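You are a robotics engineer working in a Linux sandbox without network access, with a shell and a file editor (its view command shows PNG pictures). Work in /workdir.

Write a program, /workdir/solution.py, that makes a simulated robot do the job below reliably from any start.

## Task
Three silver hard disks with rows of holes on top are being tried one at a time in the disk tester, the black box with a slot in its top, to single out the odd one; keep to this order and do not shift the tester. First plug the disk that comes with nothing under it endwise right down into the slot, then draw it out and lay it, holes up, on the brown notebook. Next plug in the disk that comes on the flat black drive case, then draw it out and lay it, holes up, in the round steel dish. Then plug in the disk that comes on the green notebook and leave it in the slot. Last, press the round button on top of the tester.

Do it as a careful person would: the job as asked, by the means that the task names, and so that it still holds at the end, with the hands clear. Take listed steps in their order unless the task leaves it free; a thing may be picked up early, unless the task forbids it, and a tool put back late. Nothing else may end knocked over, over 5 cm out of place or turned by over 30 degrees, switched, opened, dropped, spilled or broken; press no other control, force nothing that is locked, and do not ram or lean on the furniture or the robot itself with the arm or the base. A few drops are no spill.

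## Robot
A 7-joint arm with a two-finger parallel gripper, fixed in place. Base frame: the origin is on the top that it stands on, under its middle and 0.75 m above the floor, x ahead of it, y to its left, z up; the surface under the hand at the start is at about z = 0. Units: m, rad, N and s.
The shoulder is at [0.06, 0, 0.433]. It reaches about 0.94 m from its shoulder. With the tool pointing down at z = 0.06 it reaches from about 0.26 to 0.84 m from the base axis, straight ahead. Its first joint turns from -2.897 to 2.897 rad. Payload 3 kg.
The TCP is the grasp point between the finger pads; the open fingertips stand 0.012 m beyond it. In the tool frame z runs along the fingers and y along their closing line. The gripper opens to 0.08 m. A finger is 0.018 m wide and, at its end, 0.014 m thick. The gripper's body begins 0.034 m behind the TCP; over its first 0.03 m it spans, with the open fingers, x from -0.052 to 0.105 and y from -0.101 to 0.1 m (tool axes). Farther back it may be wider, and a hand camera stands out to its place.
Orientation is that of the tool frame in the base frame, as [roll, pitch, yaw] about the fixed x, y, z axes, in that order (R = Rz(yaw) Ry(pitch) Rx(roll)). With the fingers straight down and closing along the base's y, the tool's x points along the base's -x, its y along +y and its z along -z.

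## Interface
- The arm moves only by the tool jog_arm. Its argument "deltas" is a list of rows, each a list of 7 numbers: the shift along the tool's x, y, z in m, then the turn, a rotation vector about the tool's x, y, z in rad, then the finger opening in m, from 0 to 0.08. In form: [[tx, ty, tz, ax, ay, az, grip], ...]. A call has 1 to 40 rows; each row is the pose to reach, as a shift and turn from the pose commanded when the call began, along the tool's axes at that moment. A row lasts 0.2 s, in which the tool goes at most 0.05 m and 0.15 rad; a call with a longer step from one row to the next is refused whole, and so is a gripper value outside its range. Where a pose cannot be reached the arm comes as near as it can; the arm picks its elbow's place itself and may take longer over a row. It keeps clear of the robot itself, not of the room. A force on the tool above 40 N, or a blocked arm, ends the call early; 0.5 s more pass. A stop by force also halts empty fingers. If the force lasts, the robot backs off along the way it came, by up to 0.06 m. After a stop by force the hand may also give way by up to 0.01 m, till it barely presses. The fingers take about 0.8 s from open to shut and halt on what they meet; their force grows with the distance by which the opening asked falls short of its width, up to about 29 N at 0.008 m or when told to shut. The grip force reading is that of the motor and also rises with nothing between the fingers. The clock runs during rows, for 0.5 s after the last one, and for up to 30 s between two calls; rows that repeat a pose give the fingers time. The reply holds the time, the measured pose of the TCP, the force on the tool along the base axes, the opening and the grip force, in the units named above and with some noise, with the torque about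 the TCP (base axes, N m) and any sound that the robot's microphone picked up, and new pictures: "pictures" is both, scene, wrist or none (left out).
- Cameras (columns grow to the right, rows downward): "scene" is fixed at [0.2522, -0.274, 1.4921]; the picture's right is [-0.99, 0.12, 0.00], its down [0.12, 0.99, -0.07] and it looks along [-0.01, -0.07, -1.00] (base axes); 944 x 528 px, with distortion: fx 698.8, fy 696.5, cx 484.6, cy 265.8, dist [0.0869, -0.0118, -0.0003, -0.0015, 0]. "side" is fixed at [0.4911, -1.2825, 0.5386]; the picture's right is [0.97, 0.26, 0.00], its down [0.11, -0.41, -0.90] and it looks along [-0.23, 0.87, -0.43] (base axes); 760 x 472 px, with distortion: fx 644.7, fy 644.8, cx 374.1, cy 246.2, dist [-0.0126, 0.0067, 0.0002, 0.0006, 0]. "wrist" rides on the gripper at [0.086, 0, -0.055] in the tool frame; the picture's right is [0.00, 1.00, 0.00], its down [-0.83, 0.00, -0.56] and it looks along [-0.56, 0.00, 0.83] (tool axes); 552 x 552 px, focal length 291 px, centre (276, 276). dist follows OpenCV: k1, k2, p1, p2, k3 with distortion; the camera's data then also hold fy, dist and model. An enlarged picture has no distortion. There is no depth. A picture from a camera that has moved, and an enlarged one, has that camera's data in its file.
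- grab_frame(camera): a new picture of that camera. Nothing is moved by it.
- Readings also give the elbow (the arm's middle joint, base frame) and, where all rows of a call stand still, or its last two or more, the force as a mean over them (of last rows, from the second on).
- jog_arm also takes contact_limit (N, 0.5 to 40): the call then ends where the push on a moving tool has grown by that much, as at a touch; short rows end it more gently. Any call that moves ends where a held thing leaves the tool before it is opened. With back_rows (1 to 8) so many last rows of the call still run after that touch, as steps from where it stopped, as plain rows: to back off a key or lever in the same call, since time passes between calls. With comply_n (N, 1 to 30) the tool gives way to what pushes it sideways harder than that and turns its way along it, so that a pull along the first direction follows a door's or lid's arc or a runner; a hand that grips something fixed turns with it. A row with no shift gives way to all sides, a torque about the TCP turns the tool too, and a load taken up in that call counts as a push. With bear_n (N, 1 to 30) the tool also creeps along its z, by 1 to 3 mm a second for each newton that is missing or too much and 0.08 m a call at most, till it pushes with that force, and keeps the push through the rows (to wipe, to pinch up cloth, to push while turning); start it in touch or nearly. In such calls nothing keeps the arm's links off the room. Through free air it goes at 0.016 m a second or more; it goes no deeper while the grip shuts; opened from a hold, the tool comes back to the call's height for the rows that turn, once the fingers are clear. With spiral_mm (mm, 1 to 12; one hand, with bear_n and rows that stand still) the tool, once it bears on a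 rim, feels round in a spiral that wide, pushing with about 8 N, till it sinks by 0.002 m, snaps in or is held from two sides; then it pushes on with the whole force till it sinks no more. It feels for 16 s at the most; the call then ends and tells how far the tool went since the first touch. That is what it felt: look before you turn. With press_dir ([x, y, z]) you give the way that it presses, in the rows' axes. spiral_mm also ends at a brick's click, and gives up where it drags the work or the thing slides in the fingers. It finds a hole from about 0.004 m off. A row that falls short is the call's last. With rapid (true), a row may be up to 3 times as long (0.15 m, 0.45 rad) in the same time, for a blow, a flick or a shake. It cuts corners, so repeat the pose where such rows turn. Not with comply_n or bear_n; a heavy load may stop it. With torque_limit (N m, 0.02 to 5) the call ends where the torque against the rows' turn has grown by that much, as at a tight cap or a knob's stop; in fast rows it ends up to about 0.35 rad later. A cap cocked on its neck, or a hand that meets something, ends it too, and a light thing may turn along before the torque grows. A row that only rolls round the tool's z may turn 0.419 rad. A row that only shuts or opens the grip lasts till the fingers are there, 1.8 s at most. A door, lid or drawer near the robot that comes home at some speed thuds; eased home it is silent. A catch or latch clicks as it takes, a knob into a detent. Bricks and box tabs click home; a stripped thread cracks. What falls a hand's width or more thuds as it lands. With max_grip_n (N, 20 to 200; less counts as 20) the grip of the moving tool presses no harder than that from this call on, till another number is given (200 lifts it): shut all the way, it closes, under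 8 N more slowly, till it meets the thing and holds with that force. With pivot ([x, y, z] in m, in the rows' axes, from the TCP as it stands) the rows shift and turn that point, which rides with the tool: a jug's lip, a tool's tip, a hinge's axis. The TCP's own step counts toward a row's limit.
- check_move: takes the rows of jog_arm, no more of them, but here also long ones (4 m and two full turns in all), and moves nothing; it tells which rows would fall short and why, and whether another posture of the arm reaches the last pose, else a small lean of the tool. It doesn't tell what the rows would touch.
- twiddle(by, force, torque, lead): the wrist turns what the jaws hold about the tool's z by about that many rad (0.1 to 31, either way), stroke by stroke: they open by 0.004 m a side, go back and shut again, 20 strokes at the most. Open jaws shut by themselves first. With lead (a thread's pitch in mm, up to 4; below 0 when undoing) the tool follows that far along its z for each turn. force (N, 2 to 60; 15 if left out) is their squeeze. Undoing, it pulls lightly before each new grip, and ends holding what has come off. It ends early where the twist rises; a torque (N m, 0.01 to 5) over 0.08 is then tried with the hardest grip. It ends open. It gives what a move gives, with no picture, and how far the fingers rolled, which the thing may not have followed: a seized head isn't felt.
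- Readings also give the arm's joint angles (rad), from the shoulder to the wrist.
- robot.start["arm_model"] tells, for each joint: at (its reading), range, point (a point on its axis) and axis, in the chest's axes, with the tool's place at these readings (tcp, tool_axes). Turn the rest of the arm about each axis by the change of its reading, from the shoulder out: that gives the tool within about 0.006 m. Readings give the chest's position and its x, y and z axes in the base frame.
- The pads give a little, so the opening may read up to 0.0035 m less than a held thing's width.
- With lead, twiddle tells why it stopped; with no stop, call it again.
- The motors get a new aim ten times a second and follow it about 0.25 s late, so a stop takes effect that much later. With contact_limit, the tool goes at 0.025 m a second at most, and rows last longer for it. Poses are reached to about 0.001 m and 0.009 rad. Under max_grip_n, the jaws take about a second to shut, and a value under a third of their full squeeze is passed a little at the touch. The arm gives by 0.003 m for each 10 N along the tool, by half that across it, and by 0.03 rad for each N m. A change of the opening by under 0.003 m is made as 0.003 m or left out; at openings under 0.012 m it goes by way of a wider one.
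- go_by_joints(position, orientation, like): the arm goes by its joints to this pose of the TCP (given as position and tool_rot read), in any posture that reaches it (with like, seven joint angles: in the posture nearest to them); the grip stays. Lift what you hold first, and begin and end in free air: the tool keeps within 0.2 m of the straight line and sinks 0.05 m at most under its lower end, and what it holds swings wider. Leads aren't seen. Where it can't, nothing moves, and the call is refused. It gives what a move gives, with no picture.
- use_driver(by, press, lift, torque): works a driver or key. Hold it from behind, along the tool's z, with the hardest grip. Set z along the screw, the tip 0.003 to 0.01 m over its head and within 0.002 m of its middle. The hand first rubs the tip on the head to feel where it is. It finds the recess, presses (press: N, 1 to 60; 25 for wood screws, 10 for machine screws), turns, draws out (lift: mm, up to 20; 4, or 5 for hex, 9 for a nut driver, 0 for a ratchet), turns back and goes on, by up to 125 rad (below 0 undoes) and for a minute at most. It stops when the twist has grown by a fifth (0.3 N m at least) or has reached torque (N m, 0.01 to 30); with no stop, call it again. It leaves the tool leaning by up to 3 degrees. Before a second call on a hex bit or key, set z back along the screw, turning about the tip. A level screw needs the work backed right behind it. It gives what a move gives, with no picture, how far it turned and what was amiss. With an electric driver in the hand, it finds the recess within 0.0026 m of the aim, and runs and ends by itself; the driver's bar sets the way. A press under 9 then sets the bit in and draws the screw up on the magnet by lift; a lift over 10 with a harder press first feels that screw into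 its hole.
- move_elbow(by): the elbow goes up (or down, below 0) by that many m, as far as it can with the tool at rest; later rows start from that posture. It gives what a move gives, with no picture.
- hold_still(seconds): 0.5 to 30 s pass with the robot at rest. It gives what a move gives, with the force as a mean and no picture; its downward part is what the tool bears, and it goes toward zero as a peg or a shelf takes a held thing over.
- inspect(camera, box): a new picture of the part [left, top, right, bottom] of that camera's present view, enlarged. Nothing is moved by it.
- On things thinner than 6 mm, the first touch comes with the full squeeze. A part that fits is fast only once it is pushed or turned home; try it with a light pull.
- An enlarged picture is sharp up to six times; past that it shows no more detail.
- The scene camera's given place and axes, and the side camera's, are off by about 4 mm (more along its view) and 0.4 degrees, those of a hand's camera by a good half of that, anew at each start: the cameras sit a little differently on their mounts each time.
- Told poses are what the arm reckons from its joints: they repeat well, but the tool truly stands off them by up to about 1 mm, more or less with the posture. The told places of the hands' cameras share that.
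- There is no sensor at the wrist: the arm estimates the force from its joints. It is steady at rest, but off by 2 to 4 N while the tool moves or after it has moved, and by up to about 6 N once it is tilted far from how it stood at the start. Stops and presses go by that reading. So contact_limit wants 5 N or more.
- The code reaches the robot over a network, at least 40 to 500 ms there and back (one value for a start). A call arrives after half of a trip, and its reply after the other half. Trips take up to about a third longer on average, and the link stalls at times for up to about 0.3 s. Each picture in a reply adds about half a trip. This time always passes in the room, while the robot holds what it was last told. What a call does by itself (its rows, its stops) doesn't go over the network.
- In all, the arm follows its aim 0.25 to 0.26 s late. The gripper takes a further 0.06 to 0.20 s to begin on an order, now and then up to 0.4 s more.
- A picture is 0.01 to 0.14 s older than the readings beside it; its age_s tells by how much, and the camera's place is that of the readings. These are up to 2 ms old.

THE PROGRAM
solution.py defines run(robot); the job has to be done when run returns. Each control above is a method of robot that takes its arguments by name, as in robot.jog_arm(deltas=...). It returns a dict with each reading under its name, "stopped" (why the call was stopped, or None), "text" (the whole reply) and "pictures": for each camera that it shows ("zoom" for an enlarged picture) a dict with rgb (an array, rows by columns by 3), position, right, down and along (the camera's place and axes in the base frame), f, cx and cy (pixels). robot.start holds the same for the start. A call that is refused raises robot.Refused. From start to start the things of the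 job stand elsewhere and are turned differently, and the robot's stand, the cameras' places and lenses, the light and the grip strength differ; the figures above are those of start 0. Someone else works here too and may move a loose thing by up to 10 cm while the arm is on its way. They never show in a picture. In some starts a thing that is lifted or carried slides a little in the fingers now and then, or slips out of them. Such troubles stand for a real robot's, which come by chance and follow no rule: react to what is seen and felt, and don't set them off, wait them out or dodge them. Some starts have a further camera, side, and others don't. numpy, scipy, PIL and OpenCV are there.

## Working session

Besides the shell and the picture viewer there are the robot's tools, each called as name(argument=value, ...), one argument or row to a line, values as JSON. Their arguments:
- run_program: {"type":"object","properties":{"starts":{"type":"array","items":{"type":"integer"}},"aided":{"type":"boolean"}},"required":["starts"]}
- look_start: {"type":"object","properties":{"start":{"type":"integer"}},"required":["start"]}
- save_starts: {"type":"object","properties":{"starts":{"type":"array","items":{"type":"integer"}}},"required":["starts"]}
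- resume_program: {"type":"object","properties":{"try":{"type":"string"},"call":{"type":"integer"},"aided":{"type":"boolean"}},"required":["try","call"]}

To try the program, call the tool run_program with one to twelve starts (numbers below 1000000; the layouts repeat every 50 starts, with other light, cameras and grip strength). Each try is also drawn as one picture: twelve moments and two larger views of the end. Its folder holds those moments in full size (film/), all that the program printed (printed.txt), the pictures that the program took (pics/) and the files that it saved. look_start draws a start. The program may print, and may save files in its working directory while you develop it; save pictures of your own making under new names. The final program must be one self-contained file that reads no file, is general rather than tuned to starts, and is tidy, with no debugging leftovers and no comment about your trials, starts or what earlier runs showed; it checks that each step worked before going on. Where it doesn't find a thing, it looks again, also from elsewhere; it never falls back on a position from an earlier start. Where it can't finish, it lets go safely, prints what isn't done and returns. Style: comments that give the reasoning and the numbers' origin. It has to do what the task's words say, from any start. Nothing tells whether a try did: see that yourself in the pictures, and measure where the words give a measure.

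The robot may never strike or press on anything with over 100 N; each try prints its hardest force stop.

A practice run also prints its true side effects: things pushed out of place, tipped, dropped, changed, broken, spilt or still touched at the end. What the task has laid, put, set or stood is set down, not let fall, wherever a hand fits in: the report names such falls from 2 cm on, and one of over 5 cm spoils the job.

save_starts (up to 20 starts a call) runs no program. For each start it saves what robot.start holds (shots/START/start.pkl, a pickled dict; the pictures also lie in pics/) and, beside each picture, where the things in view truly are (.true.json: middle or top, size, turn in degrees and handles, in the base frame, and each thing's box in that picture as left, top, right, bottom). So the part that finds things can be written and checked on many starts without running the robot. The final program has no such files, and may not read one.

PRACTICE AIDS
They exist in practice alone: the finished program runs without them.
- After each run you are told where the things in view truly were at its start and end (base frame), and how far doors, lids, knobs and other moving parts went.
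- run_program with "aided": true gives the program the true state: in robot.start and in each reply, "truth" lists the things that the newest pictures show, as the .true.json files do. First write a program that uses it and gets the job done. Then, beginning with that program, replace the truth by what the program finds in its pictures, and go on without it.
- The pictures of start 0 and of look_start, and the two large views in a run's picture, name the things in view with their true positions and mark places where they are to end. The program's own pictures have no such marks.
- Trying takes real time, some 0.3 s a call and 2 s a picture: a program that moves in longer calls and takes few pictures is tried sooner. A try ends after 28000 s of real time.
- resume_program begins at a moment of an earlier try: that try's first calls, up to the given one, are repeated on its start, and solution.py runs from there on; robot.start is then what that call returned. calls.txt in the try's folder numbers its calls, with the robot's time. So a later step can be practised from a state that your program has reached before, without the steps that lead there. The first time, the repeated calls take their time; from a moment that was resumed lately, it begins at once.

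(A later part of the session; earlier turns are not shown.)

```bash
cd /workdir; cat dev/parts/50_eyes.py; sed -n 1,250p dev/parts/60_job.py
```

```text
class Thing:
    """One of the things of the job: its looks, how it may rest, and where it was last seen."""
    rests, turns = [np.eye(4)], 72
    spread = 0.005, 0.005, 0.002, 0.004, 0.004, 0.04  # it stands level on the bench
    least = 0.6  # seen from near by, chance edges score up to about 0.4 and the real thing 0.75 or more

    def __init__(self, name):
        self.name, self.pose, self.lost = name, None, True

    def settled(self, T):
        """The pose T with the noise taken out that the way of resting rules out."""
        return level(*T[:2, 3], T[2, 3].clip(-0.002, 0.002), yaw_of(T))

    def convincing(self, score, T, view, expected=False):
        """Whether a match in a picture can be believed. expected: it lies where the thing was last seen."""
        return score >= self.least

    def coloured_right(self, view, T):
        return True

    def boxes(self):
        return [] if self.pose is None else [(self.pose, *self.box)]


class Tester(Thing):
    outline, box = TESTER, TESTER_BOX


class Notebook(Thing):
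    outline, box = NOTEBOOK, ([-0.05, -0.075, 0], [0.05, 0.075, NOTEBOOK_TOP])
    least = 0.7  # its two long sides alone make 0.5
    seat, leeway = NOTEBOOK_TOP, 0.025

    def coloured_right(self, view, T):
        """Red over blue is about 4.5 times as high on the cover as on the stripe, under any colour cast."""
        cover, stripe = (view.colour(apply(T, [[x, y, NOTEBOOK_TOP] for x in np.linspace(-0.04, 0.04, 9) for y in ys]))
                         for ys in ((-0.04, 0.0, 0.06), (-0.066,)))
        return cover[0] / cover[2] > 2.5 * stripe[0] / stripe[2]


class Dish(Thing):
    outline, turns = DISH, 1
    least = 0.55
    seat, leeway = DISK_SEAT, 0.015

    def boxes(self):
        """Three boxes, turned against each other, cover the circle."""
        high = np.array([DISH_RADIUS, DISH_RADIUS / 2, DISH_RIM])
        return [(self.pose @ turn(k * np.pi / 3 * Z), high * [-1, -1, 0], high) for k in range(3) if self.pose is not None]


class Disk(Thing):
    outline, box, turns = DISK, DISK_BOX, 48
    rests = [raised(rest, height) for rest in (HOLES_UP, HOLES_DOWN, UPRIGHT) for height in (0.002, 0.018)]
    spread = 0.005, 0.005, 0.005, 0.08, 0.08, 0.08  # it may lean on something
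    least = 0.72
    laid = False  # whether it was last set down, not let fall, where it belongs

    def convincing(self, score, T, view, expected=False):
        """Seen end on, a disk is just a few straight lines, which other things have too, and scores
        from 0.55; so such a match counts only where the disk is expected."""
        face = abs(unit(view.camera[:3, 3] - T[:3, 3]) @ T[:3, 2])
        if expected:
            return score >= (self.least if face > 0.6 else 0.5)
        return score >= self.least and face > 0.3 and apply(T, HOLES)[:, 2].min() > -0.015

    def settled(self, T):
        for rest in (HOLES_UP, HOLES_DOWN, UPRIGHT):
            if lean(T, rest) < 0.035:
                R = turn(np.cross(T[:3, :3] @ rest[2, :3], Z))[:3, :3] @ T[:3, :3]
                return pose(R, [*T[:2, 3], max(T[2, 3], rest[2, 3])])  # it cannot be in the bench
        return T


class Eyes:
    """Takes pictures and finds things in them."""

    def __init__(self, arm):
        self.arm = arm
        self.mount = np.eye(4)  # how the hand camera truly sits, against its told place

    def view(self, camera="wrist"):
        picture = self.arm.call("grab_frame", camera=camera)["pictures"][camera]
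        if camera != "wrist":
            return View(picture)
        view, inner = View(picture, self.mount), self.arm.opening / 2
        view.hide(self.arm.tool, ([-0.03, -0.1, -0.05], [0.02, 0.1, -0.034]))
        for side in (self.arm.tool, self.arm.tool @ turn(np.pi * Z)):  # each finger, from its pad to its root
            view.hide(side, ([-0.01, inner, -0.013], [0.01, inner + 0.018, 0.013]),
                      ([-0.013, inner + 0.009, -0.04], [0.013, inner + 0.04, -0.03]))
        return view

    def close_up(self, camera, view, points):
        """An enlarged picture of the part of a fixed camera's view that holds the points."""
        pixels, size = view.pixels(points), np.array(view.free.shape[::-1])
        half = np.clip(0.7 * (np.ptp(pixels, axis=0) / size).max(), 1 / 12, 0.5) * size
        middle = np.clip((pixels.min(0) + pixels.max(0)) / 2, half, size - half)
        box = np.concatenate([middle - half, middle + half]).round().astype(int).tolist()
        return View(self.arm.call("inspect", camera=camera, box=box)["pictures"]["zoom"])

    def search(self, thing, view, camera, middle, half, taken=(), count=1):
        """Up to count places within half of middle where a picture shows the thing, as (score, pose, view),
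        the best first. taken: poses that other things of the same looks are known to have."""
        guesses = [view.fit(thing.outline, T, thing.spread) for rest in thing.rests
                   for T in view.search(thing.outline, rest, middle * [1, 1, 0], half, count + len(taken) + 3, thing.turns)]
        guesses = [T for score, T in sorted(guesses, key=lambda guess: -guess[0])
                   if score > 0.25 and thing.coloured_right(view, T) and all(beside(T, P) > 0.04 for P in taken)]
        places, near_views = [], []
        # A second pass allows for a thing that leans far, or stands higher, than any of its rests.
        for wider, T in [(1, T) for T in guesses[:6 * count + 4]] + [(3, T) for T in guesses[:3 * count]]:
            # A fixed camera is too far off to tell a thing from chance edges without enlarging it.
            near = view if camera == "wrist" else next((v for P, v in near_views if beside(T, P) < 0.02), None)
            if near is None and len(near_views) < count + 3:
                near = self.close_up(camera, view, apply(T, thing.outline[:, :3]))
                near_views.append((T, near))
            if near is not None:
                score, T = near.track(thing.outline, T, wider * np.array(thing.spread))
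                if thing.convincing(score, T, near) and all(beside(T, P) > 0.04 for P in taken):
                    places = self.distinct(places + [(score, T, near)])
            if len(places) >= count and places[count - 1][0] > 0.8:
                break
        return places[:count]

    @staticmethod
    def distinct(found):
        """Of matches that overlap, keep the best."""
        places = []
        for place in sorted(found, key=lambda place: -place[0]):
            if all(beside(place[1], other[1]) > 0.04 for other in places):
                places.append(place)
        return places

    def calibrate(self, sightings):
        """Find how the hand camera sits from (view, pose) of one disk that lies on the bare bench: the
        mount is right when all views agree on a level disk, and one at about the bench's height."""
        def misses(x):
            mount, disk = motion(x[:6]), level(*x[6:])
            rows = [twist(inv(disk) @ view.told @ mount @ inv(view.camera) @ T) / np.repeat([0.0006, 0.005], 3)
                    for view, T in sightings]
            return np.concatenate(rows + [x[:6] / np.repeat([0.003, 0.005], 3), [(x[8] - THICK) / 0.0007]])

        T = sightings[0][1]
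        best = least_squares(misses, [0] * 6 + [*T[:3, 3], yaw_of(T)], loss="soft_l1", f_scale=2, x_scale=0.002)
        if np.abs(best.fun[:-7]).max() > 5:
            raise Trouble("the views of the disk do not agree")
        self.mount = motion(best.x[:6])


# ---------------------------------------------------------------- grips and the workplace
# A grip is the tool's pose in the disk's frame. The fingers always close on the disk's long sides.

def grip(degrees, along, height=None, spare=0.001):
    """The tool leans by degrees from straight onto the holes toward the connector. Without a height,
    the fingertips end spare above whatever the disk lies on."""
    sin, cos = np.sin(np.radians(degrees)), np.cos(np.radians(degrees))
    height = 0.012 * cos + 0.009 * sin + spare - THICK if height is None else height
    return axes(cos * Y + sin * Z, sin * Y - cos * Z, [0, along, height])


def fingertips(point, ahead, degrees):
    """The tool pose that puts the lowest edge of the shut fingertips on a point, pointing down and by degrees ahead."""
    sin, cos = np.sin(np.radians(degrees)), np.cos(np.radians(degrees))
    return axes(ahead, sin * ahead - cos * Z, point) @ shift([0.009 if degrees else 0, 0, -0.012])


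# At 37 degrees the hand clears the bench both with the disk lying and with it standing, and the
# camera faces the holes. In the slot that grip would put the hand behind the tester, under the shelf,
# so the disk is stood on its end and taken anew from its back, with the tool 28 degrees off the vertical.
FLAT_GRIP, END_GRIP = grip(37, -0.026), grip(118, -0.029, -0.008)
BACK_GRIP = shift(-THICK * Z) @ HOLES_DOWN @ FLAT_GRIP
# For a disk that has fallen beside something, or out of reach of the usual grips.
ODD_GRIPS = [face @ end @ grip(degrees, along, spare=0.002) for face in (np.eye(4), shift(-THICK * Z) @ HOLES_DOWN)
             for end in (np.eye(4), turn(np.pi * Z)) for degrees in (37, 10) for along in (-0.026, 0.0, 0.03)]
# The slot is keyed: the holes face away from the button. The lip at the connector adds 0.4 mm on their side.
SEATED = shift([0, -0.0004, SLOT_FLOOR]) @ UPRIGHT

# What the arm has to keep off, measured in pictures of the workplace: boxes in the base frame ...
STAND = [(np.eye(4), [-0.25, -0.135, 0], [0.16, 0.215, 0.1]), (np.eye(4), [-0.1, -0.085, 0], [0.135, 0.085, 0.5])]
LOW_THINGS = np.eye(4), [-2, -2, -1], [2, 2, 0.035]  # the layer in which small things lie about
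# ... and boxes in the bench's frame, which is the tester's as it first stands.
SHELF = [-1.5, 0.018, 0.29], [0.33, 0.5, 0.345]
FURNITURE = [SHELF,
             ([-1.5, 0.1, 0.3], [0.33, 0.5, 0.62]),  # things on the shelf
             ([-0.6, 0.0, 0], [-0.255, 0.3, 0.29]),  # loudspeaker
             ([0.295, 0.065, 0], [0.33, 0.4, 0.3]),  # the shelf's side
             ([0.35, -0.16, 0], [0.9, 0.4, 0.4]),  # cabinet
             ([-0.23, -0.135, 0], [-0.17, 0.11, 0.05]),  # power strip
             ([-0.22, -0.035, 0], [-0.12, 0.01, 0.095]),  # mains adapter and cord
             ([0.045, -0.34, 0], [0.255, -0.28, 0.019])]  # battery
# A disk is carried low and well inside the bench's edges (y = -0.63, x = 0.335), in case it should fall.
CARRYING_SPACE = [-0.28, -0.53, 0], [0.25, 0.05, 0.19]
ANYWHERE = np.eye(4), [-2, -2, -2], [2, 2, 2]
OVER_SLOT = 0.045  # this far above its seat a disk clears the tester by 10 mm, and the camera the shelf by 23 mm
TOUCH = 6  # N; the force reading cannot tell less
YAWS = np.radians(np.arange(0, 360, 30))


# ---------------------------------------------------------------- the job

class Job:
    def __init__(self, robot):
        self.arm = Arm(robot)
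        self.planner, self.eyes = self.arm.planner, Eyes(self.arm)
        self.fixed_cameras = [camera for camera in ("scene", "side") if camera in robot.start["pictures"]]
        self.tester, self.notebook, self.dish = Tester("the tester"), Notebook("the brown notebook"), Dish("the dish")
        self.disks = [Disk(f"the {which} disk") for which in ("first", "second", "third")]
        self.things = [self.tester, self.notebook, self.dish, *self.disks]
        self.bench = None
        self.held, self.in_hand = None, None  # the disk in the fingers, and its pose in the tool's frame
        self.supports = []  # boxes round what the disks came on
        self.spots = []  # free, level places where a disk can be set down for a new grip
        self.blocked = []  # grips that the fingers could not get down to
        # Drawn in to 0.33 m from the base axis, the hand is clear of the shelf in any direction.
        self.drawn_in = pose(self.arm.tool[:3, :3], [*0.33 * unit(self.arm.tool[:2, 3]), 0.36])

    # ------------------------------------------------------------ getting about

    def room(self):
        return STAND + ([] if self.bench is None else [(self.bench, *box) for box in FURNITURE])

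    def loose(self, *but):
        """Boxes round the things of the job, and round what the disks came on."""
        return self.supports + [box for thing in self.things for box in thing.boxes()
                                if thing is not self.held and thing not in but]

    def load(self):
        """The fingers and what they hold, as points in the tool's frame."""
        return FINGERS if self.held is None else np.vstack([FINGERS, apply(self.in_hand, box_points(*DISK_BOX))])

    def plan(self, poses, *but, now=None, rounds=1):
        """Cost and posture for gliding through the poses; the cost is infinite where there is no room."""
        now = self.arm.joints if now is None else now
        cost, gap, joints = self.planner.posture(poses, self.room() + self.loose(*but), now, rounds)
        return (cost, joints) if gap > 0.005 else (np.inf, None)

    def over_slot(self, T):
        return self.tester.pose is not None and beside(T, self.tester.pose) < 0.06 and T[2, 3] < 0.2

    def in_slot(self, disk):
        return beside(disk.pose, self.tester.pose @ SEATED) < 0.01 and lean(disk.pose, UPRIGHT) < 0.15

    def in_front(self, T, distance=0.08):
        return shift(-distance * self.tester.pose[:3, 1]) @ T

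    def rise(self):
        """Go straight up until fingers and load are clear of everything, or as far as the shelf allows."""
        heights, joints, rows = np.arange(0, 0.15, 0.005), self.arm.joints, []
        for height in heights:
            rows.append(joints := self.planner.inverse(raised(self.arm.tool, height), joints)[0][0])
        below = self.planner.clearance(np.array(rows), self.loose() + [LOW_THINGS], self.load())
        above = self.planner.clearance(np.array(rows), [] if self.bench is None else [(self.bench, *SHELF)]) - 0.012
        height = heights[np.minimum(np.minimum(below, np.minimum.accumulate(above)), 0.03).argmax()]
        if self.held and self.over_slot(self.arm.tool):
            # A disk comes out of its connector at about 5 N; much more would move the tester.
            if height and self.arm.lift(height, 0.005, 15):
                raise Trouble("the disk sticks in the slot")
        elif height:
            self.arm.move(raised(self.arm.tool, height), 0.02)

    def withdraw(self):
        self.rise()
        if self.over_slot(self.arm.tool):
            self.arm.move(self.in_front(self.arm.tool))

    def travel(self, poses, *but):
        """Take the tool to the first of the poses, in a posture from which it can glide through the rest.
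        There is little room over the tester, so the hand goes in and out from the front, in a straight line."""
        self.withdraw()
        way = [self.in_front(poses[0])] + poses if self.over_slot(poses[0]) else poses
        _, joints = self.plan(way, *but, rounds=5)
        if joints is None:
            raise Trouble("there is no room for the arm")
        boxes = self.room() + self.loose() + [LOW_THINGS]
        fence = (self.bench, *CARRYING_SPACE) if self.held else ANYWHERE
        self.arm.swing(self.planner.route(self.arm.joints, joints, boxes, self.load(), fence), way[0])
        self.arm.move(poses[0])

    def park(self, bearing):
        self.travel([turn((bearing - np.arctan2(self.drawn_in[1, 3], self.drawn_in[0, 3])) * Z) @ self.drawn_in])

    # ------------------------------------------------------------ looking

    def vantages(self, near=None):
        """Name cameras to look through, one after the other, and move the arm so that each shows more."""
        yield "scene"
        if self.bench is None:
            bearings = np.arctan2(self.drawn_in[1, 3], self.drawn_in[0, 3]) + np.array([0, 0.9, -0.9])
        else:
            bearings = yaw_of(self.bench) + np.radians([90, -25])  # to either side of the work
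        for bearing in bearings:
            self.park(bearing)
            yield from self.fixed_cameras + ["wrist"]
        if self.bench is not None:
            # From 0.26 m up the hand camera shows half a metre; these views cover the bench within reach.
            places = apply(self.bench, [[0.05, -0.45, 0], [0.13, -0.16, 0], [-0.14, -0.25, 0], [-0.1, -0.15, 0]])
            for place in ([] if near is None else [near]) + list(places):
                yield from self.visit([level(*place[:2], 0.16, yaw) @ FLAT_GRIP for yaw in YAWS])
            # A disk that stands or leans shows its face only from the side.
            for quarter in YAWS.reshape(4, 3) if near is not None else ():
                yield from self.visit([level(*near[:2], 0.03, yaw) @ turn(0.7 * X) @ raised(FLAT_GRIP, 0.13) for yaw in quarter])

    def visit(self, options):
        """Go to the handiest of these poses, if there is room at any, and then name the hand camera."""
        costs = [self.plan([T])[0] for T in options]
        if np.isfinite(min(costs)):
            self.travel([options[np.argmin(costs)]])
            yield "wrist"

    def look_round(self, thing, count=1):
        """Search the bench for count things that look like this one; yields each picture's full set."""
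        near = None if thing.pose is None else thing.pose[:3, 3]
        for camera in self.vantages(near):
            view = self.eyes.view(camera)
            if camera == "wrist":
                middle, half = view.ahead(), 0.3
            elif near is not None:
                middle, half = near, 0.35
            else:
                middle, half = (self.drawn_in[:3, 3], 0.7) if self.bench is None else (apply(self.bench, -0.25 * Y), 0.45)
            found = self.eyes.search(thing, view, camera, middle, half, self.twins(thing), count)
            if len(found) == count:
                yield found
        raise Trouble(f"{thing.name} is nowhere to be seen")

    def twins(self, thing):
        return [other.pose for other in self.things
                if type(other) is type(thing) and other is not thing and other.pose is not None]

    def find(self, thing):
        _, T, _ = next(self.look_round(thing))[0]
        thing.pose, thing.lost = thing.settled(T), False

    def floor(self, T):
        """The height under which a disk at T is hidden."""
        return TESTER_TOP + 0.001 if self.over_slot(T) else -1.0

    def look(self):
        """A picture from the hand. A held disk may have slid, mostly about the line between the
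        fingers, so its place in the hand is measured anew each time."""
        view = self.eyes.view()
        if self.held:
            expected = self.arm.tool @ self.in_hand
            for wider in (1, 2.5):
                spread = np.array([0.001, 0.003, 0.003, 0.1, 0.01, 0.01]) * wider
                score, T = view.track(DISK, expected, spread, self.floor(expected), inv(self.in_hand)[:3, 3])
                if score > 0.65:
                    break
            else:
                raise Trouble(f"{self.held.name} is not seen in the fingers")
            self.held.pose, self.in_hand = T, inv(self.arm.tool) @ T
            view.hide(T, DISK_BOX)
        return view

    def sight(self, thing, view):
        """Measure a thing in a picture from the hand, also if someone has moved it by the 10 cm that
        they may. Tells how far it was from where it was thought to be."""
        expected = [] if thing.lost else [thing.pose]
        if isinstance(thing, Disk) and thing.lost and self.over_slot(thing.pose):
            expected.append(self.tester.pose @ SEATED)  # it may have dropped into the slot
        found = []
        for guess in expected:
            score, T = view.track(thing.outline, guess, thing.spread, self.floor(guess) if isinstance(thing, Disk) else -1.0)
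            if thing.convincing(score, T, view, apart(T, guess)[0] < 0.015):
                found.append((score, T))
        if all(score < 0.7 for score, _ in found):
            places = self.eyes.search(thing, view, "wrist", thing.pose[:3, 3], 0.14, self.twins(thing))
            found += [place[:2] for place in places]
        thing.lost = not found
        if thing.lost:
            raise Trouble(f"{thing.name} is not where it was")
        _, T = max(found, key=lambda place: place[0])
        before, thing.pose = thing.pose, thing.settled(T)
        distance, angle = apart(before, thing.pose)
        return distance + 0.05 * angle

    def sort_disks(self):
        """Find the three disks, and tell them apart by what they lie on: the greenest surround is the
        notebook's, and the drive case holds its disk 16 mm higher than the bare bench does."""
        sample = Disk("a row of three disks")
        sample.rests, sample.spread, sample.least = [raised(HOLES_UP, 0.008)], (0.005, 0.005, 0.012, 0.01, 0.01, 0.08), 0.8
        rim = edge_rect(shift(-THICK * Z), 0.044, 0.062)[:, :3]
        for found in self.look_round(sample, 3):
            greenness = [view.colour(apply(T, rim)) @ [-0.5, 1, -0.5] for _, T, view in found]
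            _, third, _ = found.pop(np.argmax(greenness))
            first, second = sorted((T for _, T, _ in found), key=lambda T: T[2, 3])
            if second[2, 3] - first[2, 3] > 0.007:
                break
        for disk, T, height in zip(self.disks, (first, second, third), (0.0, 0.016, 0.007)):
            under = level(*T[:2, 3], height, yaw_of(T))
            disk.pose, disk.lost = under @ HOLES_UP, False
            self.supports.append((under, [-0.046, -0.071, -height], [0.046, 0.061, 0]))
            self.spots.append(under @ shift(-0.005 * Y))

    def survey(self):
        if self.bench is None:
            self.find(self.tester)
            self.bench = self.tester.pose
        if self.disks[0].pose is None:
```

```bash
cd /workdir; sed -n 251,642p dev/parts/60_job.py
```

```text
            self.sort_disks()
        for thing in (self.notebook, self.dish):
            if thing.lost:
                self.find(thing)

    def calibrate(self):
        """The hand camera's told place is off by some millimetres, and the open fingers have only 4 mm
        to spare at each side of a disk. So look at the first disk from several sides."""
        disk, sightings = self.disks[0], []
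        for yaw, tip in np.radians([(0, 0), (45, 0), (45, 35), (-45, 35), (-45, 0), (90, 20), (-90, 20), (180, 20)]):
            T = disk.pose @ turn(yaw * Z) @ turn(-tip * X) @ raised(FLAT_GRIP, 0.08)
            if len(sightings) < 5 and np.isfinite(self.plan([T])[0]):
                self.travel([T])
                view = self.look()
                if self.sight(disk, view) > 0.015:
                    sightings = []
                sightings.append((view, view.fit(DISK, disk.pose, disk.spread)[1]))
        if len(sightings) < 3:
            raise Trouble("too few views of the first disk")
        self.eyes.calibrate(sightings)

    def view_tester(self):
        """A picture of the tester from the front, with the hand well clear of it."""
        self.travel([self.in_front(raised(self.tester.pose @ SEATED @ END_GRIP, OVER_SLOT + 0.01), 0.1)])
        return self.look()

    def register(self):
        """All that a fixed camera showed is off together, by up to 2 cm, which is as much as the hand
        has to spare under the shelf. A close look at the tester takes that error out."""
        self.sight(self.tester, self.view_tester())
        if beside(self.tester.pose, self.bench) < 0.03:  # else someone has moved it
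            correction, self.bench = self.tester.pose @ inv(self.bench), self.tester.pose
            correction[2, 3] = 0
            self.spots = [correction @ spot for spot in self.spots]
            self.supports = [(correction @ T, low, high) for T, low, high in self.supports]
            for thing in (self.notebook, self.dish, *self.disks[1:]):
                thing.pose = correction @ thing.pose

    # ------------------------------------------------------------ taking and setting down

    def clear_of(self, points, boxes):
        """Whether points keep out of boxes, but for the 2 mm by which these may be off."""
        return all(box_gap(points, *box).min() > -0.002 for box in boxes)

    def above(self, goal, distance):
        """The pose from which the open fingers come down on goal, square to their closing line."""
        return shift(distance * unit(Z - goal[2, 1] * goal[:3, 1])) @ goal

    def approach(self, goal):
        """Tool poses from which a disk is looked at and then taken at goal."""
        return [self.above(goal, OVER_SLOT if self.over_slot(goal) else 0.07), goal]

    def around(self, disk):
        """Boxes round everything but a disk and what it lies in."""
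        return [box for box in self.room() + self.loose(disk) if box_gap(disk.pose[:3, 3], *box) > 0]

    def choose_grip(self, disk, wanted):
        """The wanted grip if there is room for it, else one from which the disk can be stood up, else
        any, else None."""
        if self.in_slot(disk):
            return END_GRIP
        usual, best = [wanted, FLAT_GRIP, BACK_GRIP], (7, None)
        for rank, option in enumerate(usual + ODD_GRIPS):
            goal = disk.pose @ option
            fingers = apply(goal, FINGERS)
            if (goal[2, 2] < -0.4 and fingers[:, 2].min() > -0.002 and self.clear_of(fingers, self.around(disk))
                    and not any(option is other for other in self.blocked)):
                cost = self.plan(self.approach(goal), disk, rounds=2)[0]
                if rank < len(usual) and cost < 7:
                    return option
                best = min(best, (cost, option), key=lambda pair: pair[0])
        return best[1]

    def drag(self, disk):
        """The hand is 20 cm wide, so a disk that has fallen close to something may allow no grip.
        Then it is slid to where there is more room, with the shut fingertips pressed on its top."""
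        boxes = self.around(disk)
        body = apply(raised(disk.pose, 0.004), box_points(*DISK_BOX))
        hands = np.array([apply(disk.pose @ option, np.vstack([HAND, FINGERS])) for option in [FLAT_GRIP, BACK_GRIP] + ODD_GRIPS
                          if (disk.pose @ option)[2, 2] < -0.4])

        def gap(points):
            return np.min([box_gap(points, *box).min(-1) for box in boxes], axis=0)

        def worth(way):
            swept = gap(body + np.linspace(0.1, 1, 10)[:, None, None] * way).min()
            outside = box_gap(disk.pose[:3, 3] + way, self.bench, *CARRYING_SPACE).clip(0)
            return (min(gap(hands + way).max(), 0.02) + 5 * min(swept - min(gap(body), 0.004), 0)
                    - 0.1 * np.linalg.norm(way) - 0.5 * outside)

        if not len(hands):
            raise Trouble(f"there is no way to take {disk.name}")
        ways = sorted((length * turn(yaw * Z)[:3, 0] for length in (0.03, 0.06, 0.09, 0.12) for yaw in YAWS), key=worth)
        top = apply(disk.pose, [0, 0, 0 if disk.pose[2, 2] > 0 else -THICK])
        touches = [fingertips(top, turn(yaw * Z)[:3, 0], degrees) for yaw in YAWS for degrees in (0, 30, 45)]
        for way in ways[:-4:-1]:
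            paths = [[raised(T, 0.05), T, shift(way) @ T] for T in touches]
            costs = [self.plan(path, disk)[0] + 0.3 * (k % 3) for k, path in enumerate(paths)]
            if np.isfinite(min(costs)):
                break
        else:
            raise Trouble(f"there is no room to reach {disk.name}")
        path = paths[np.argmin(costs)]
        self.touch(path, disk)
        self.arm.wipe(way, 8)
        disk.pose, disk.lost, self.blocked = shift(way) @ disk.pose, True, []
        self.rise()
        self.arm.fingers(OPEN)
        self.sight(disk, self.look())

    def reach_round(self, disk, chosen):
        """Bring the open fingers round a disk, looking at it at each stage; tell whether it stayed put."""
        distance, angle = apart(self.arm.tool, disk.pose @ chosen)
        if not self.in_slot(disk) or distance > 0.01 or angle > 0.1:  # else they are still round it
            self.travel(self.approach(disk.pose @ chosen), disk)
            if self.sight(disk, self.look()) > 0.02:
                return False
            self.arm.move(self.above(disk.pose @ chosen, 0.03))
            if self.sight(disk, self.look()) > 0.006:
                return False
            goal = disk.pose @ chosen
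            self.arm.move(self.above(goal, 0.025), within=0.001)
            if self.arm.lower(goal, TOUCH + 2, 0.004, 0.003):
                if self.arm.tool[2, 3] > goal[2, 3] + 0.003:
                    if self.sight(disk, self.look()) < 0.004:
                        self.blocked.append(chosen)
                    raise Trouble(f"something is in the way of the fingers at {disk.name}")
                self.arm.lift(0.001)
        return self.sight(disk, self.look()) < 0.005

    def pick(self, disk, wanted):
        for _ in range(5):
            chosen = self.choose_grip(disk, wanted)
            if chosen is None:
                self.drag(disk)
            elif self.reach_round(disk, chosen):
                break
        else:
            raise Trouble(f"{disk.name} cannot be taken")
        self.arm.fingers(SHUT)
        if not 0.066 < self.arm.opening < 0.075:
            raise Trouble(f"the fingers did not close on {disk.name}")
        self.arm.holding, self.blocked = True, []
        self.held, self.in_hand = disk, inv(self.arm.tool) @ disk.pose
        self.in_hand[1, 3] = 0  # the fingers have centred it
        disk.laid = False
        if lean(disk.pose, HOLES_UP) < 0.01 and disk.pose[2, 3] < THICK + 0.002:
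            self.spots.append(level(*disk.pose[:2, 3], 0, 0))  # where it lay flat, the bench is bare
        self.rise()
        self.look()

    def release(self):
        self.held = None
        self.arm.fingers(OPEN)

    def set_down(self, goal):
        """From above goal, lower the held disk until it is borne there, and let go once it sits straight."""
        for _ in range(4):
            self.look()
            aim = goal @ inv(self.in_hand)
            self.arm.move(raised(aim, 0.01), 0.015, within=0.001)
            borne = self.arm.lower(raised(aim, -0.008), TOUCH, slack=0.011)
            self.look()
            # A standing disk topples at 0.1 rad.
            if lean(self.held.pose, goal) < (0.03 if lean(goal, UPRIGHT) < 0.1 else 0.06):
                if not borne or abs(self.held.pose[2, 3] - goal[2, 3]) > 0.006:
                    raise Trouble(f"{self.held.name} is not borne where it should be")
                self.held.pose = self.held.settled(self.held.pose)
                return self.release()
            self.arm.lift(0.015)
        raise Trouble(f"{self.held.name} keeps turning in the fingers")

    def put_aside(self, wanted):
        """Stand the held disk on a free spot, ready for the wanted grip. If the present grip does not
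        allow that, lay it there, ready for a grip that does."""
        boxes, options = self.room() + self.loose(), []
        for rest, following in ((UPRIGHT, wanted), (HOLES_UP, FLAT_GRIP), (HOLES_DOWN, BACK_GRIP)):
            for spot in sorted(self.spots, key=lambda spot: spot[2, 3]):
                for goal in (spot @ turn(yaw * Z) @ rest for yaw in YAWS):
                    aim = goal @ inv(self.in_hand)
                    if aim[2, 2] < -0.3 and self.clear_of(apply(raised(goal, 0.002), box_points(*DISK_BOX)), boxes):
                        cost, joints = self.plan([raised(aim, 0.065), aim])
                        if joints is not None:
                            options.append((cost + self.plan(self.approach(goal @ following), now=joints)[0], goal))
                cost, goal = min(options, key=lambda option: option[0], default=(np.inf, None))
                if cost < 6:
                    break
            if np.isfinite(cost):
                aim = goal @ inv(self.in_hand)
                self.travel([raised(aim, 0.065), aim])
                return self.set_down(goal)
        raise Trouble(f"there is no room to put {self.held.name} aside")

    def obtain(self, disk, wanted):
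        """Get a disk into the wanted grip, however it lies now."""
        for _ in range(4):
            self.pick(disk, wanted)
            distance, angle = apart(inv(self.in_hand), wanted)
            if distance < 0.01 and angle < 0.2:
                return
            self.put_aside(wanted)
        raise Trouble(f"{disk.name} does not come into the right grip")

    def touch(self, path, *but):
        """Shut the fingers and bring their tips from the path's first pose down on something at its second.
        Gives the force reading in free air."""
        self.withdraw()
        self.arm.fingers(SHUT)
        self.travel(path, *but)
        self.arm.move(raised(path[1], 0.006), within=0.001)
        free, self.arm.clicked = self.arm.push, False
        if not self.arm.lower(raised(path[1], -0.008), TOUCH, 0.0015, 0.011):
            raise Trouble("the fingertips met nothing")
        return free

    def press(self, point, force, degrees, height):
        """Press straight down on a point of the tester, coming from height above it. The tool leans
        toward the front by degrees, which keeps the hand off the shelf and off a plugged disk."""
        aim = fingertips(point, self.tester.pose[:3, 1], degrees)
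        free = self.touch([raised(aim, height), aim], *self.disks)
        if not self.arm.clicked:
            self.arm.bear(force, free)
        self.arm.move(raised(aim, height))
        self.arm.move(self.in_front(self.arm.tool))
        self.arm.fingers(OPEN)

    # ------------------------------------------------------------ the steps

    def insert(self):
        """Push the held disk down into the slot and let go. The slot leaves 1 mm to spare, so disk and
        slot are measured in one picture, in which the camera's errors cancel."""
        def aim():
            return self.tester.pose @ SEATED @ inv(self.in_hand)

        for _ in range(3):
            self.travel([self.in_front(raised(aim(), OVER_SLOT + 0.01)), raised(aim(), OVER_SLOT), aim()], self.tester)
            if self.sight(self.tester, self.look()) < 0.025:
                break
        for nudge in (0.0, 0.0005, -0.0005, 0.0):
            self.arm.move(self.in_front(raised(aim(), OVER_SLOT), 0.02))  # from here the disk does not hide the slot
            self.sight(self.tester, self.look())
            self.arm.move(self.in_front(raised(aim(), OVER_SLOT - 0.005), nudge), 0.01, within=0.0003)
            free = self.arm.push
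            self.arm.lower(at_height(self.arm.tool, aim()[2, 3] - 0.002), TOUCH + 3, 0.003, 0.01)
            # It meets its connector 4 mm short of home, and goes in at about 15 N.
            if self.arm.tool[2, 3] < aim()[2, 3] + 0.008:
                self.arm.bear(20, free)
                self.look()
                return self.release()
            self.arm.move(at_height(self.arm.tool, aim()[2, 3] + OVER_SLOT), 0.005)
            self.look()
        raise Trouble(f"{self.held.name} does not go into the slot")

    def proud(self, disk):
        """How far a disk in the slot is seen to stand above its seat."""
        self.sight(disk, self.look())
        if not self.in_slot(disk):
            raise Trouble(f"{disk.name} is not in the slot")
        return disk.pose[2, 3] - (self.tester.pose @ SEATED)[2, 3]

    def plug(self, disk):
        self.obtain(disk, END_GRIP)
        self.insert()
        if self.proud(disk) > 0.0018:
            # A weak grip slips before the connector gives, so push on the disk's end.
            self.press(apply(disk.pose, [0, -HALF_LENGTH, -THICK / 2]), 25, 28, 0.01)
            self.travel(self.approach(disk.pose @ END_GRIP), disk)
            self.arm.move(disk.pose @ END_GRIP, 0.01)
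            if self.proud(disk) > 0.0028:
                raise Trouble(f"{disk.name} does not go right down")

    def lies_on(self, disk, target):
        """Whether a disk is seen to lie, holes up, on the notebook or in the dish."""
        if not disk.laid:
            return False
        options = [level(*disk.pose[:3, 3] + 0.085 * Z, yaw) @ FLAT_GRIP for yaw in yaw_of(disk.pose) + YAWS]
        self.travel([min(options, key=lambda T: self.plan([T])[0])])
        view = self.look()
        self.sight(disk, view)
        view.hide(disk.pose, DISK_BOX)
        self.sight(target, view)
        height = disk.pose[2, 3] - THICK - target.seat
        return beside(disk.pose, target.pose) < target.leeway and lean(disk.pose, HOLES_UP) < 0.2 and abs(height) < 0.008

    def place_on(self, target):
        """The handiest pose for the held disk in the middle of the target; along the notebook if it can be."""
        def cost(goal):
            aim = goal @ inv(self.in_hand)
            askew = abs(goal[:3, 0] @ target.pose[:3, 1]) if target is self.notebook else 0
            return self.plan([raised(aim, 0.06), aim])[0] + askew

        # With its tab, the disk's middle lies 3 mm behind that of its face.
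        return min((target.pose @ level(0, 0, target.seat, yaw) @ shift(0.003 * Y) @ HOLES_UP for yaw in YAWS), key=cost)

    def lay(self, disk, target):
        if self.lies_on(disk, target):
            return
        self.obtain(disk, FLAT_GRIP)
        for _ in range(3):
            # From right above, the disk hides the target, so it is looked at from one side first.
            goal = self.place_on(target)
            asides = [goal @ shift([side * 0.11, back, 0.1]) @ inv(self.in_hand) for side in (1, -1) for back in (-0.03, -0.07)]
            self.travel([min(asides, key=lambda T: self.plan([T])[0])])
            if self.sight(target, self.look()) > 0.03:
                continue
            goal = self.place_on(target)
            aim = goal @ inv(self.in_hand)
            self.travel([raised(aim, 0.06), aim])
            self.arm.move(raised(aim, 0.035))
            # The dish is wide enough to show round the disk, and must not be met by its rim.
            if target is self.notebook or self.sight(target, self.look()) < 0.01:
                self.set_down(shift([*(target.pose[:2, 3] - apply(goal, -0.003 * Y)[:2]), 0]) @ goal)
                disk.laid = True
                break
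        if not self.lies_on(disk, target):
            raise Trouble(f"{disk.name} does not lie right on {target.name}")

    def push_button(self):
        view = self.view_tester()
        view.hide(self.disks[2].pose, (DISK_BOX[0], [0.036, SLOT_FLOOR + HALF_LENGTH - TESTER_TOP, 0]))
        self.sight(self.tester, view)
        self.press(apply(self.tester.pose, BUTTON), 22, 35, 0.03)
        if not self.arm.clicked:
            raise Trouble("the button did not click")

    # ------------------------------------------------------------ when something goes wrong

    def free_hand(self):
        """End with open, empty fingers; a held disk is set down first."""
        if self.held and not self.arm.holding:
            self.held.pose, self.held.lost, self.held = self.arm.tool @ self.in_hand, True, None
        if self.held:
            try:
                self.put_aside(END_GRIP if apart(inv(self.in_hand), END_GRIP)[1] < 0.5 else FLAT_GRIP)
            except Dropped:
                return self.free_hand()
            except Trouble:
                self.arm.holding = False
                self.arm.lower(at_height(self.arm.tool, 0.0), TOUCH + 2, 0.004)
                self.held.pose, self.held.lost, self.held = self.arm.tool @ self.in_hand, True, None
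        self.arm.fingers(OPEN)
        self.rise()

    def recover(self):
        self.free_hand()
        for thing in self.things:
            if thing.lost and thing.pose is not None:
                try:
                    self.sight(thing, self.look())
                except Trouble:
                    self.find(thing)

    def persist(self, step, *things):
        """Try a step until it works, looking again after each failure. Tells whether it worked."""
        patience = 24  # a slip is chance and costs little of it; other failures tend to repeat
        while patience > 0:
            try:
                if patience < 24:
                    self.recover()
                step(*things)
                return True
            except Trouble as trouble:
                print(f"Trouble: {trouble}.")
                patience -= 1 if isinstance(trouble, Dropped) else 3
        return False

    def stand_clear(self):
        self.free_hand()
        self.withdraw()


def run(robot):
    job = Job(robot)
    first, second, third = job.disks
    steps = [("find the things", job.survey),
             ("check the hand camera", job.calibrate),
             ("measure the tester's place", job.register),
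             ("plug in the first disk", job.plug, first),
             ("lay it on the brown notebook", job.lay, first, job.notebook),
             ("plug in the second disk", job.plug, second),
             ("lay it in the dish", job.lay, second, job.dish),
             ("plug in the third disk", job.plug, third),
             ("see that the first disk is still on the notebook", job.lay, first, job.notebook),
             ("see that the second disk is still in the dish", job.lay, second, job.dish),
             ("press the button", job.push_button)]
    while steps and job.persist(*steps[0][1:]):
        steps.pop(0)
    try:
        job.stand_clear()
    except Trouble as trouble:
        print(f"The hand could not be drawn back: {trouble}.")
    print("Not done: " + "; ".join(step[0] for step in steps) + "." if steps else "The job is done.")
```

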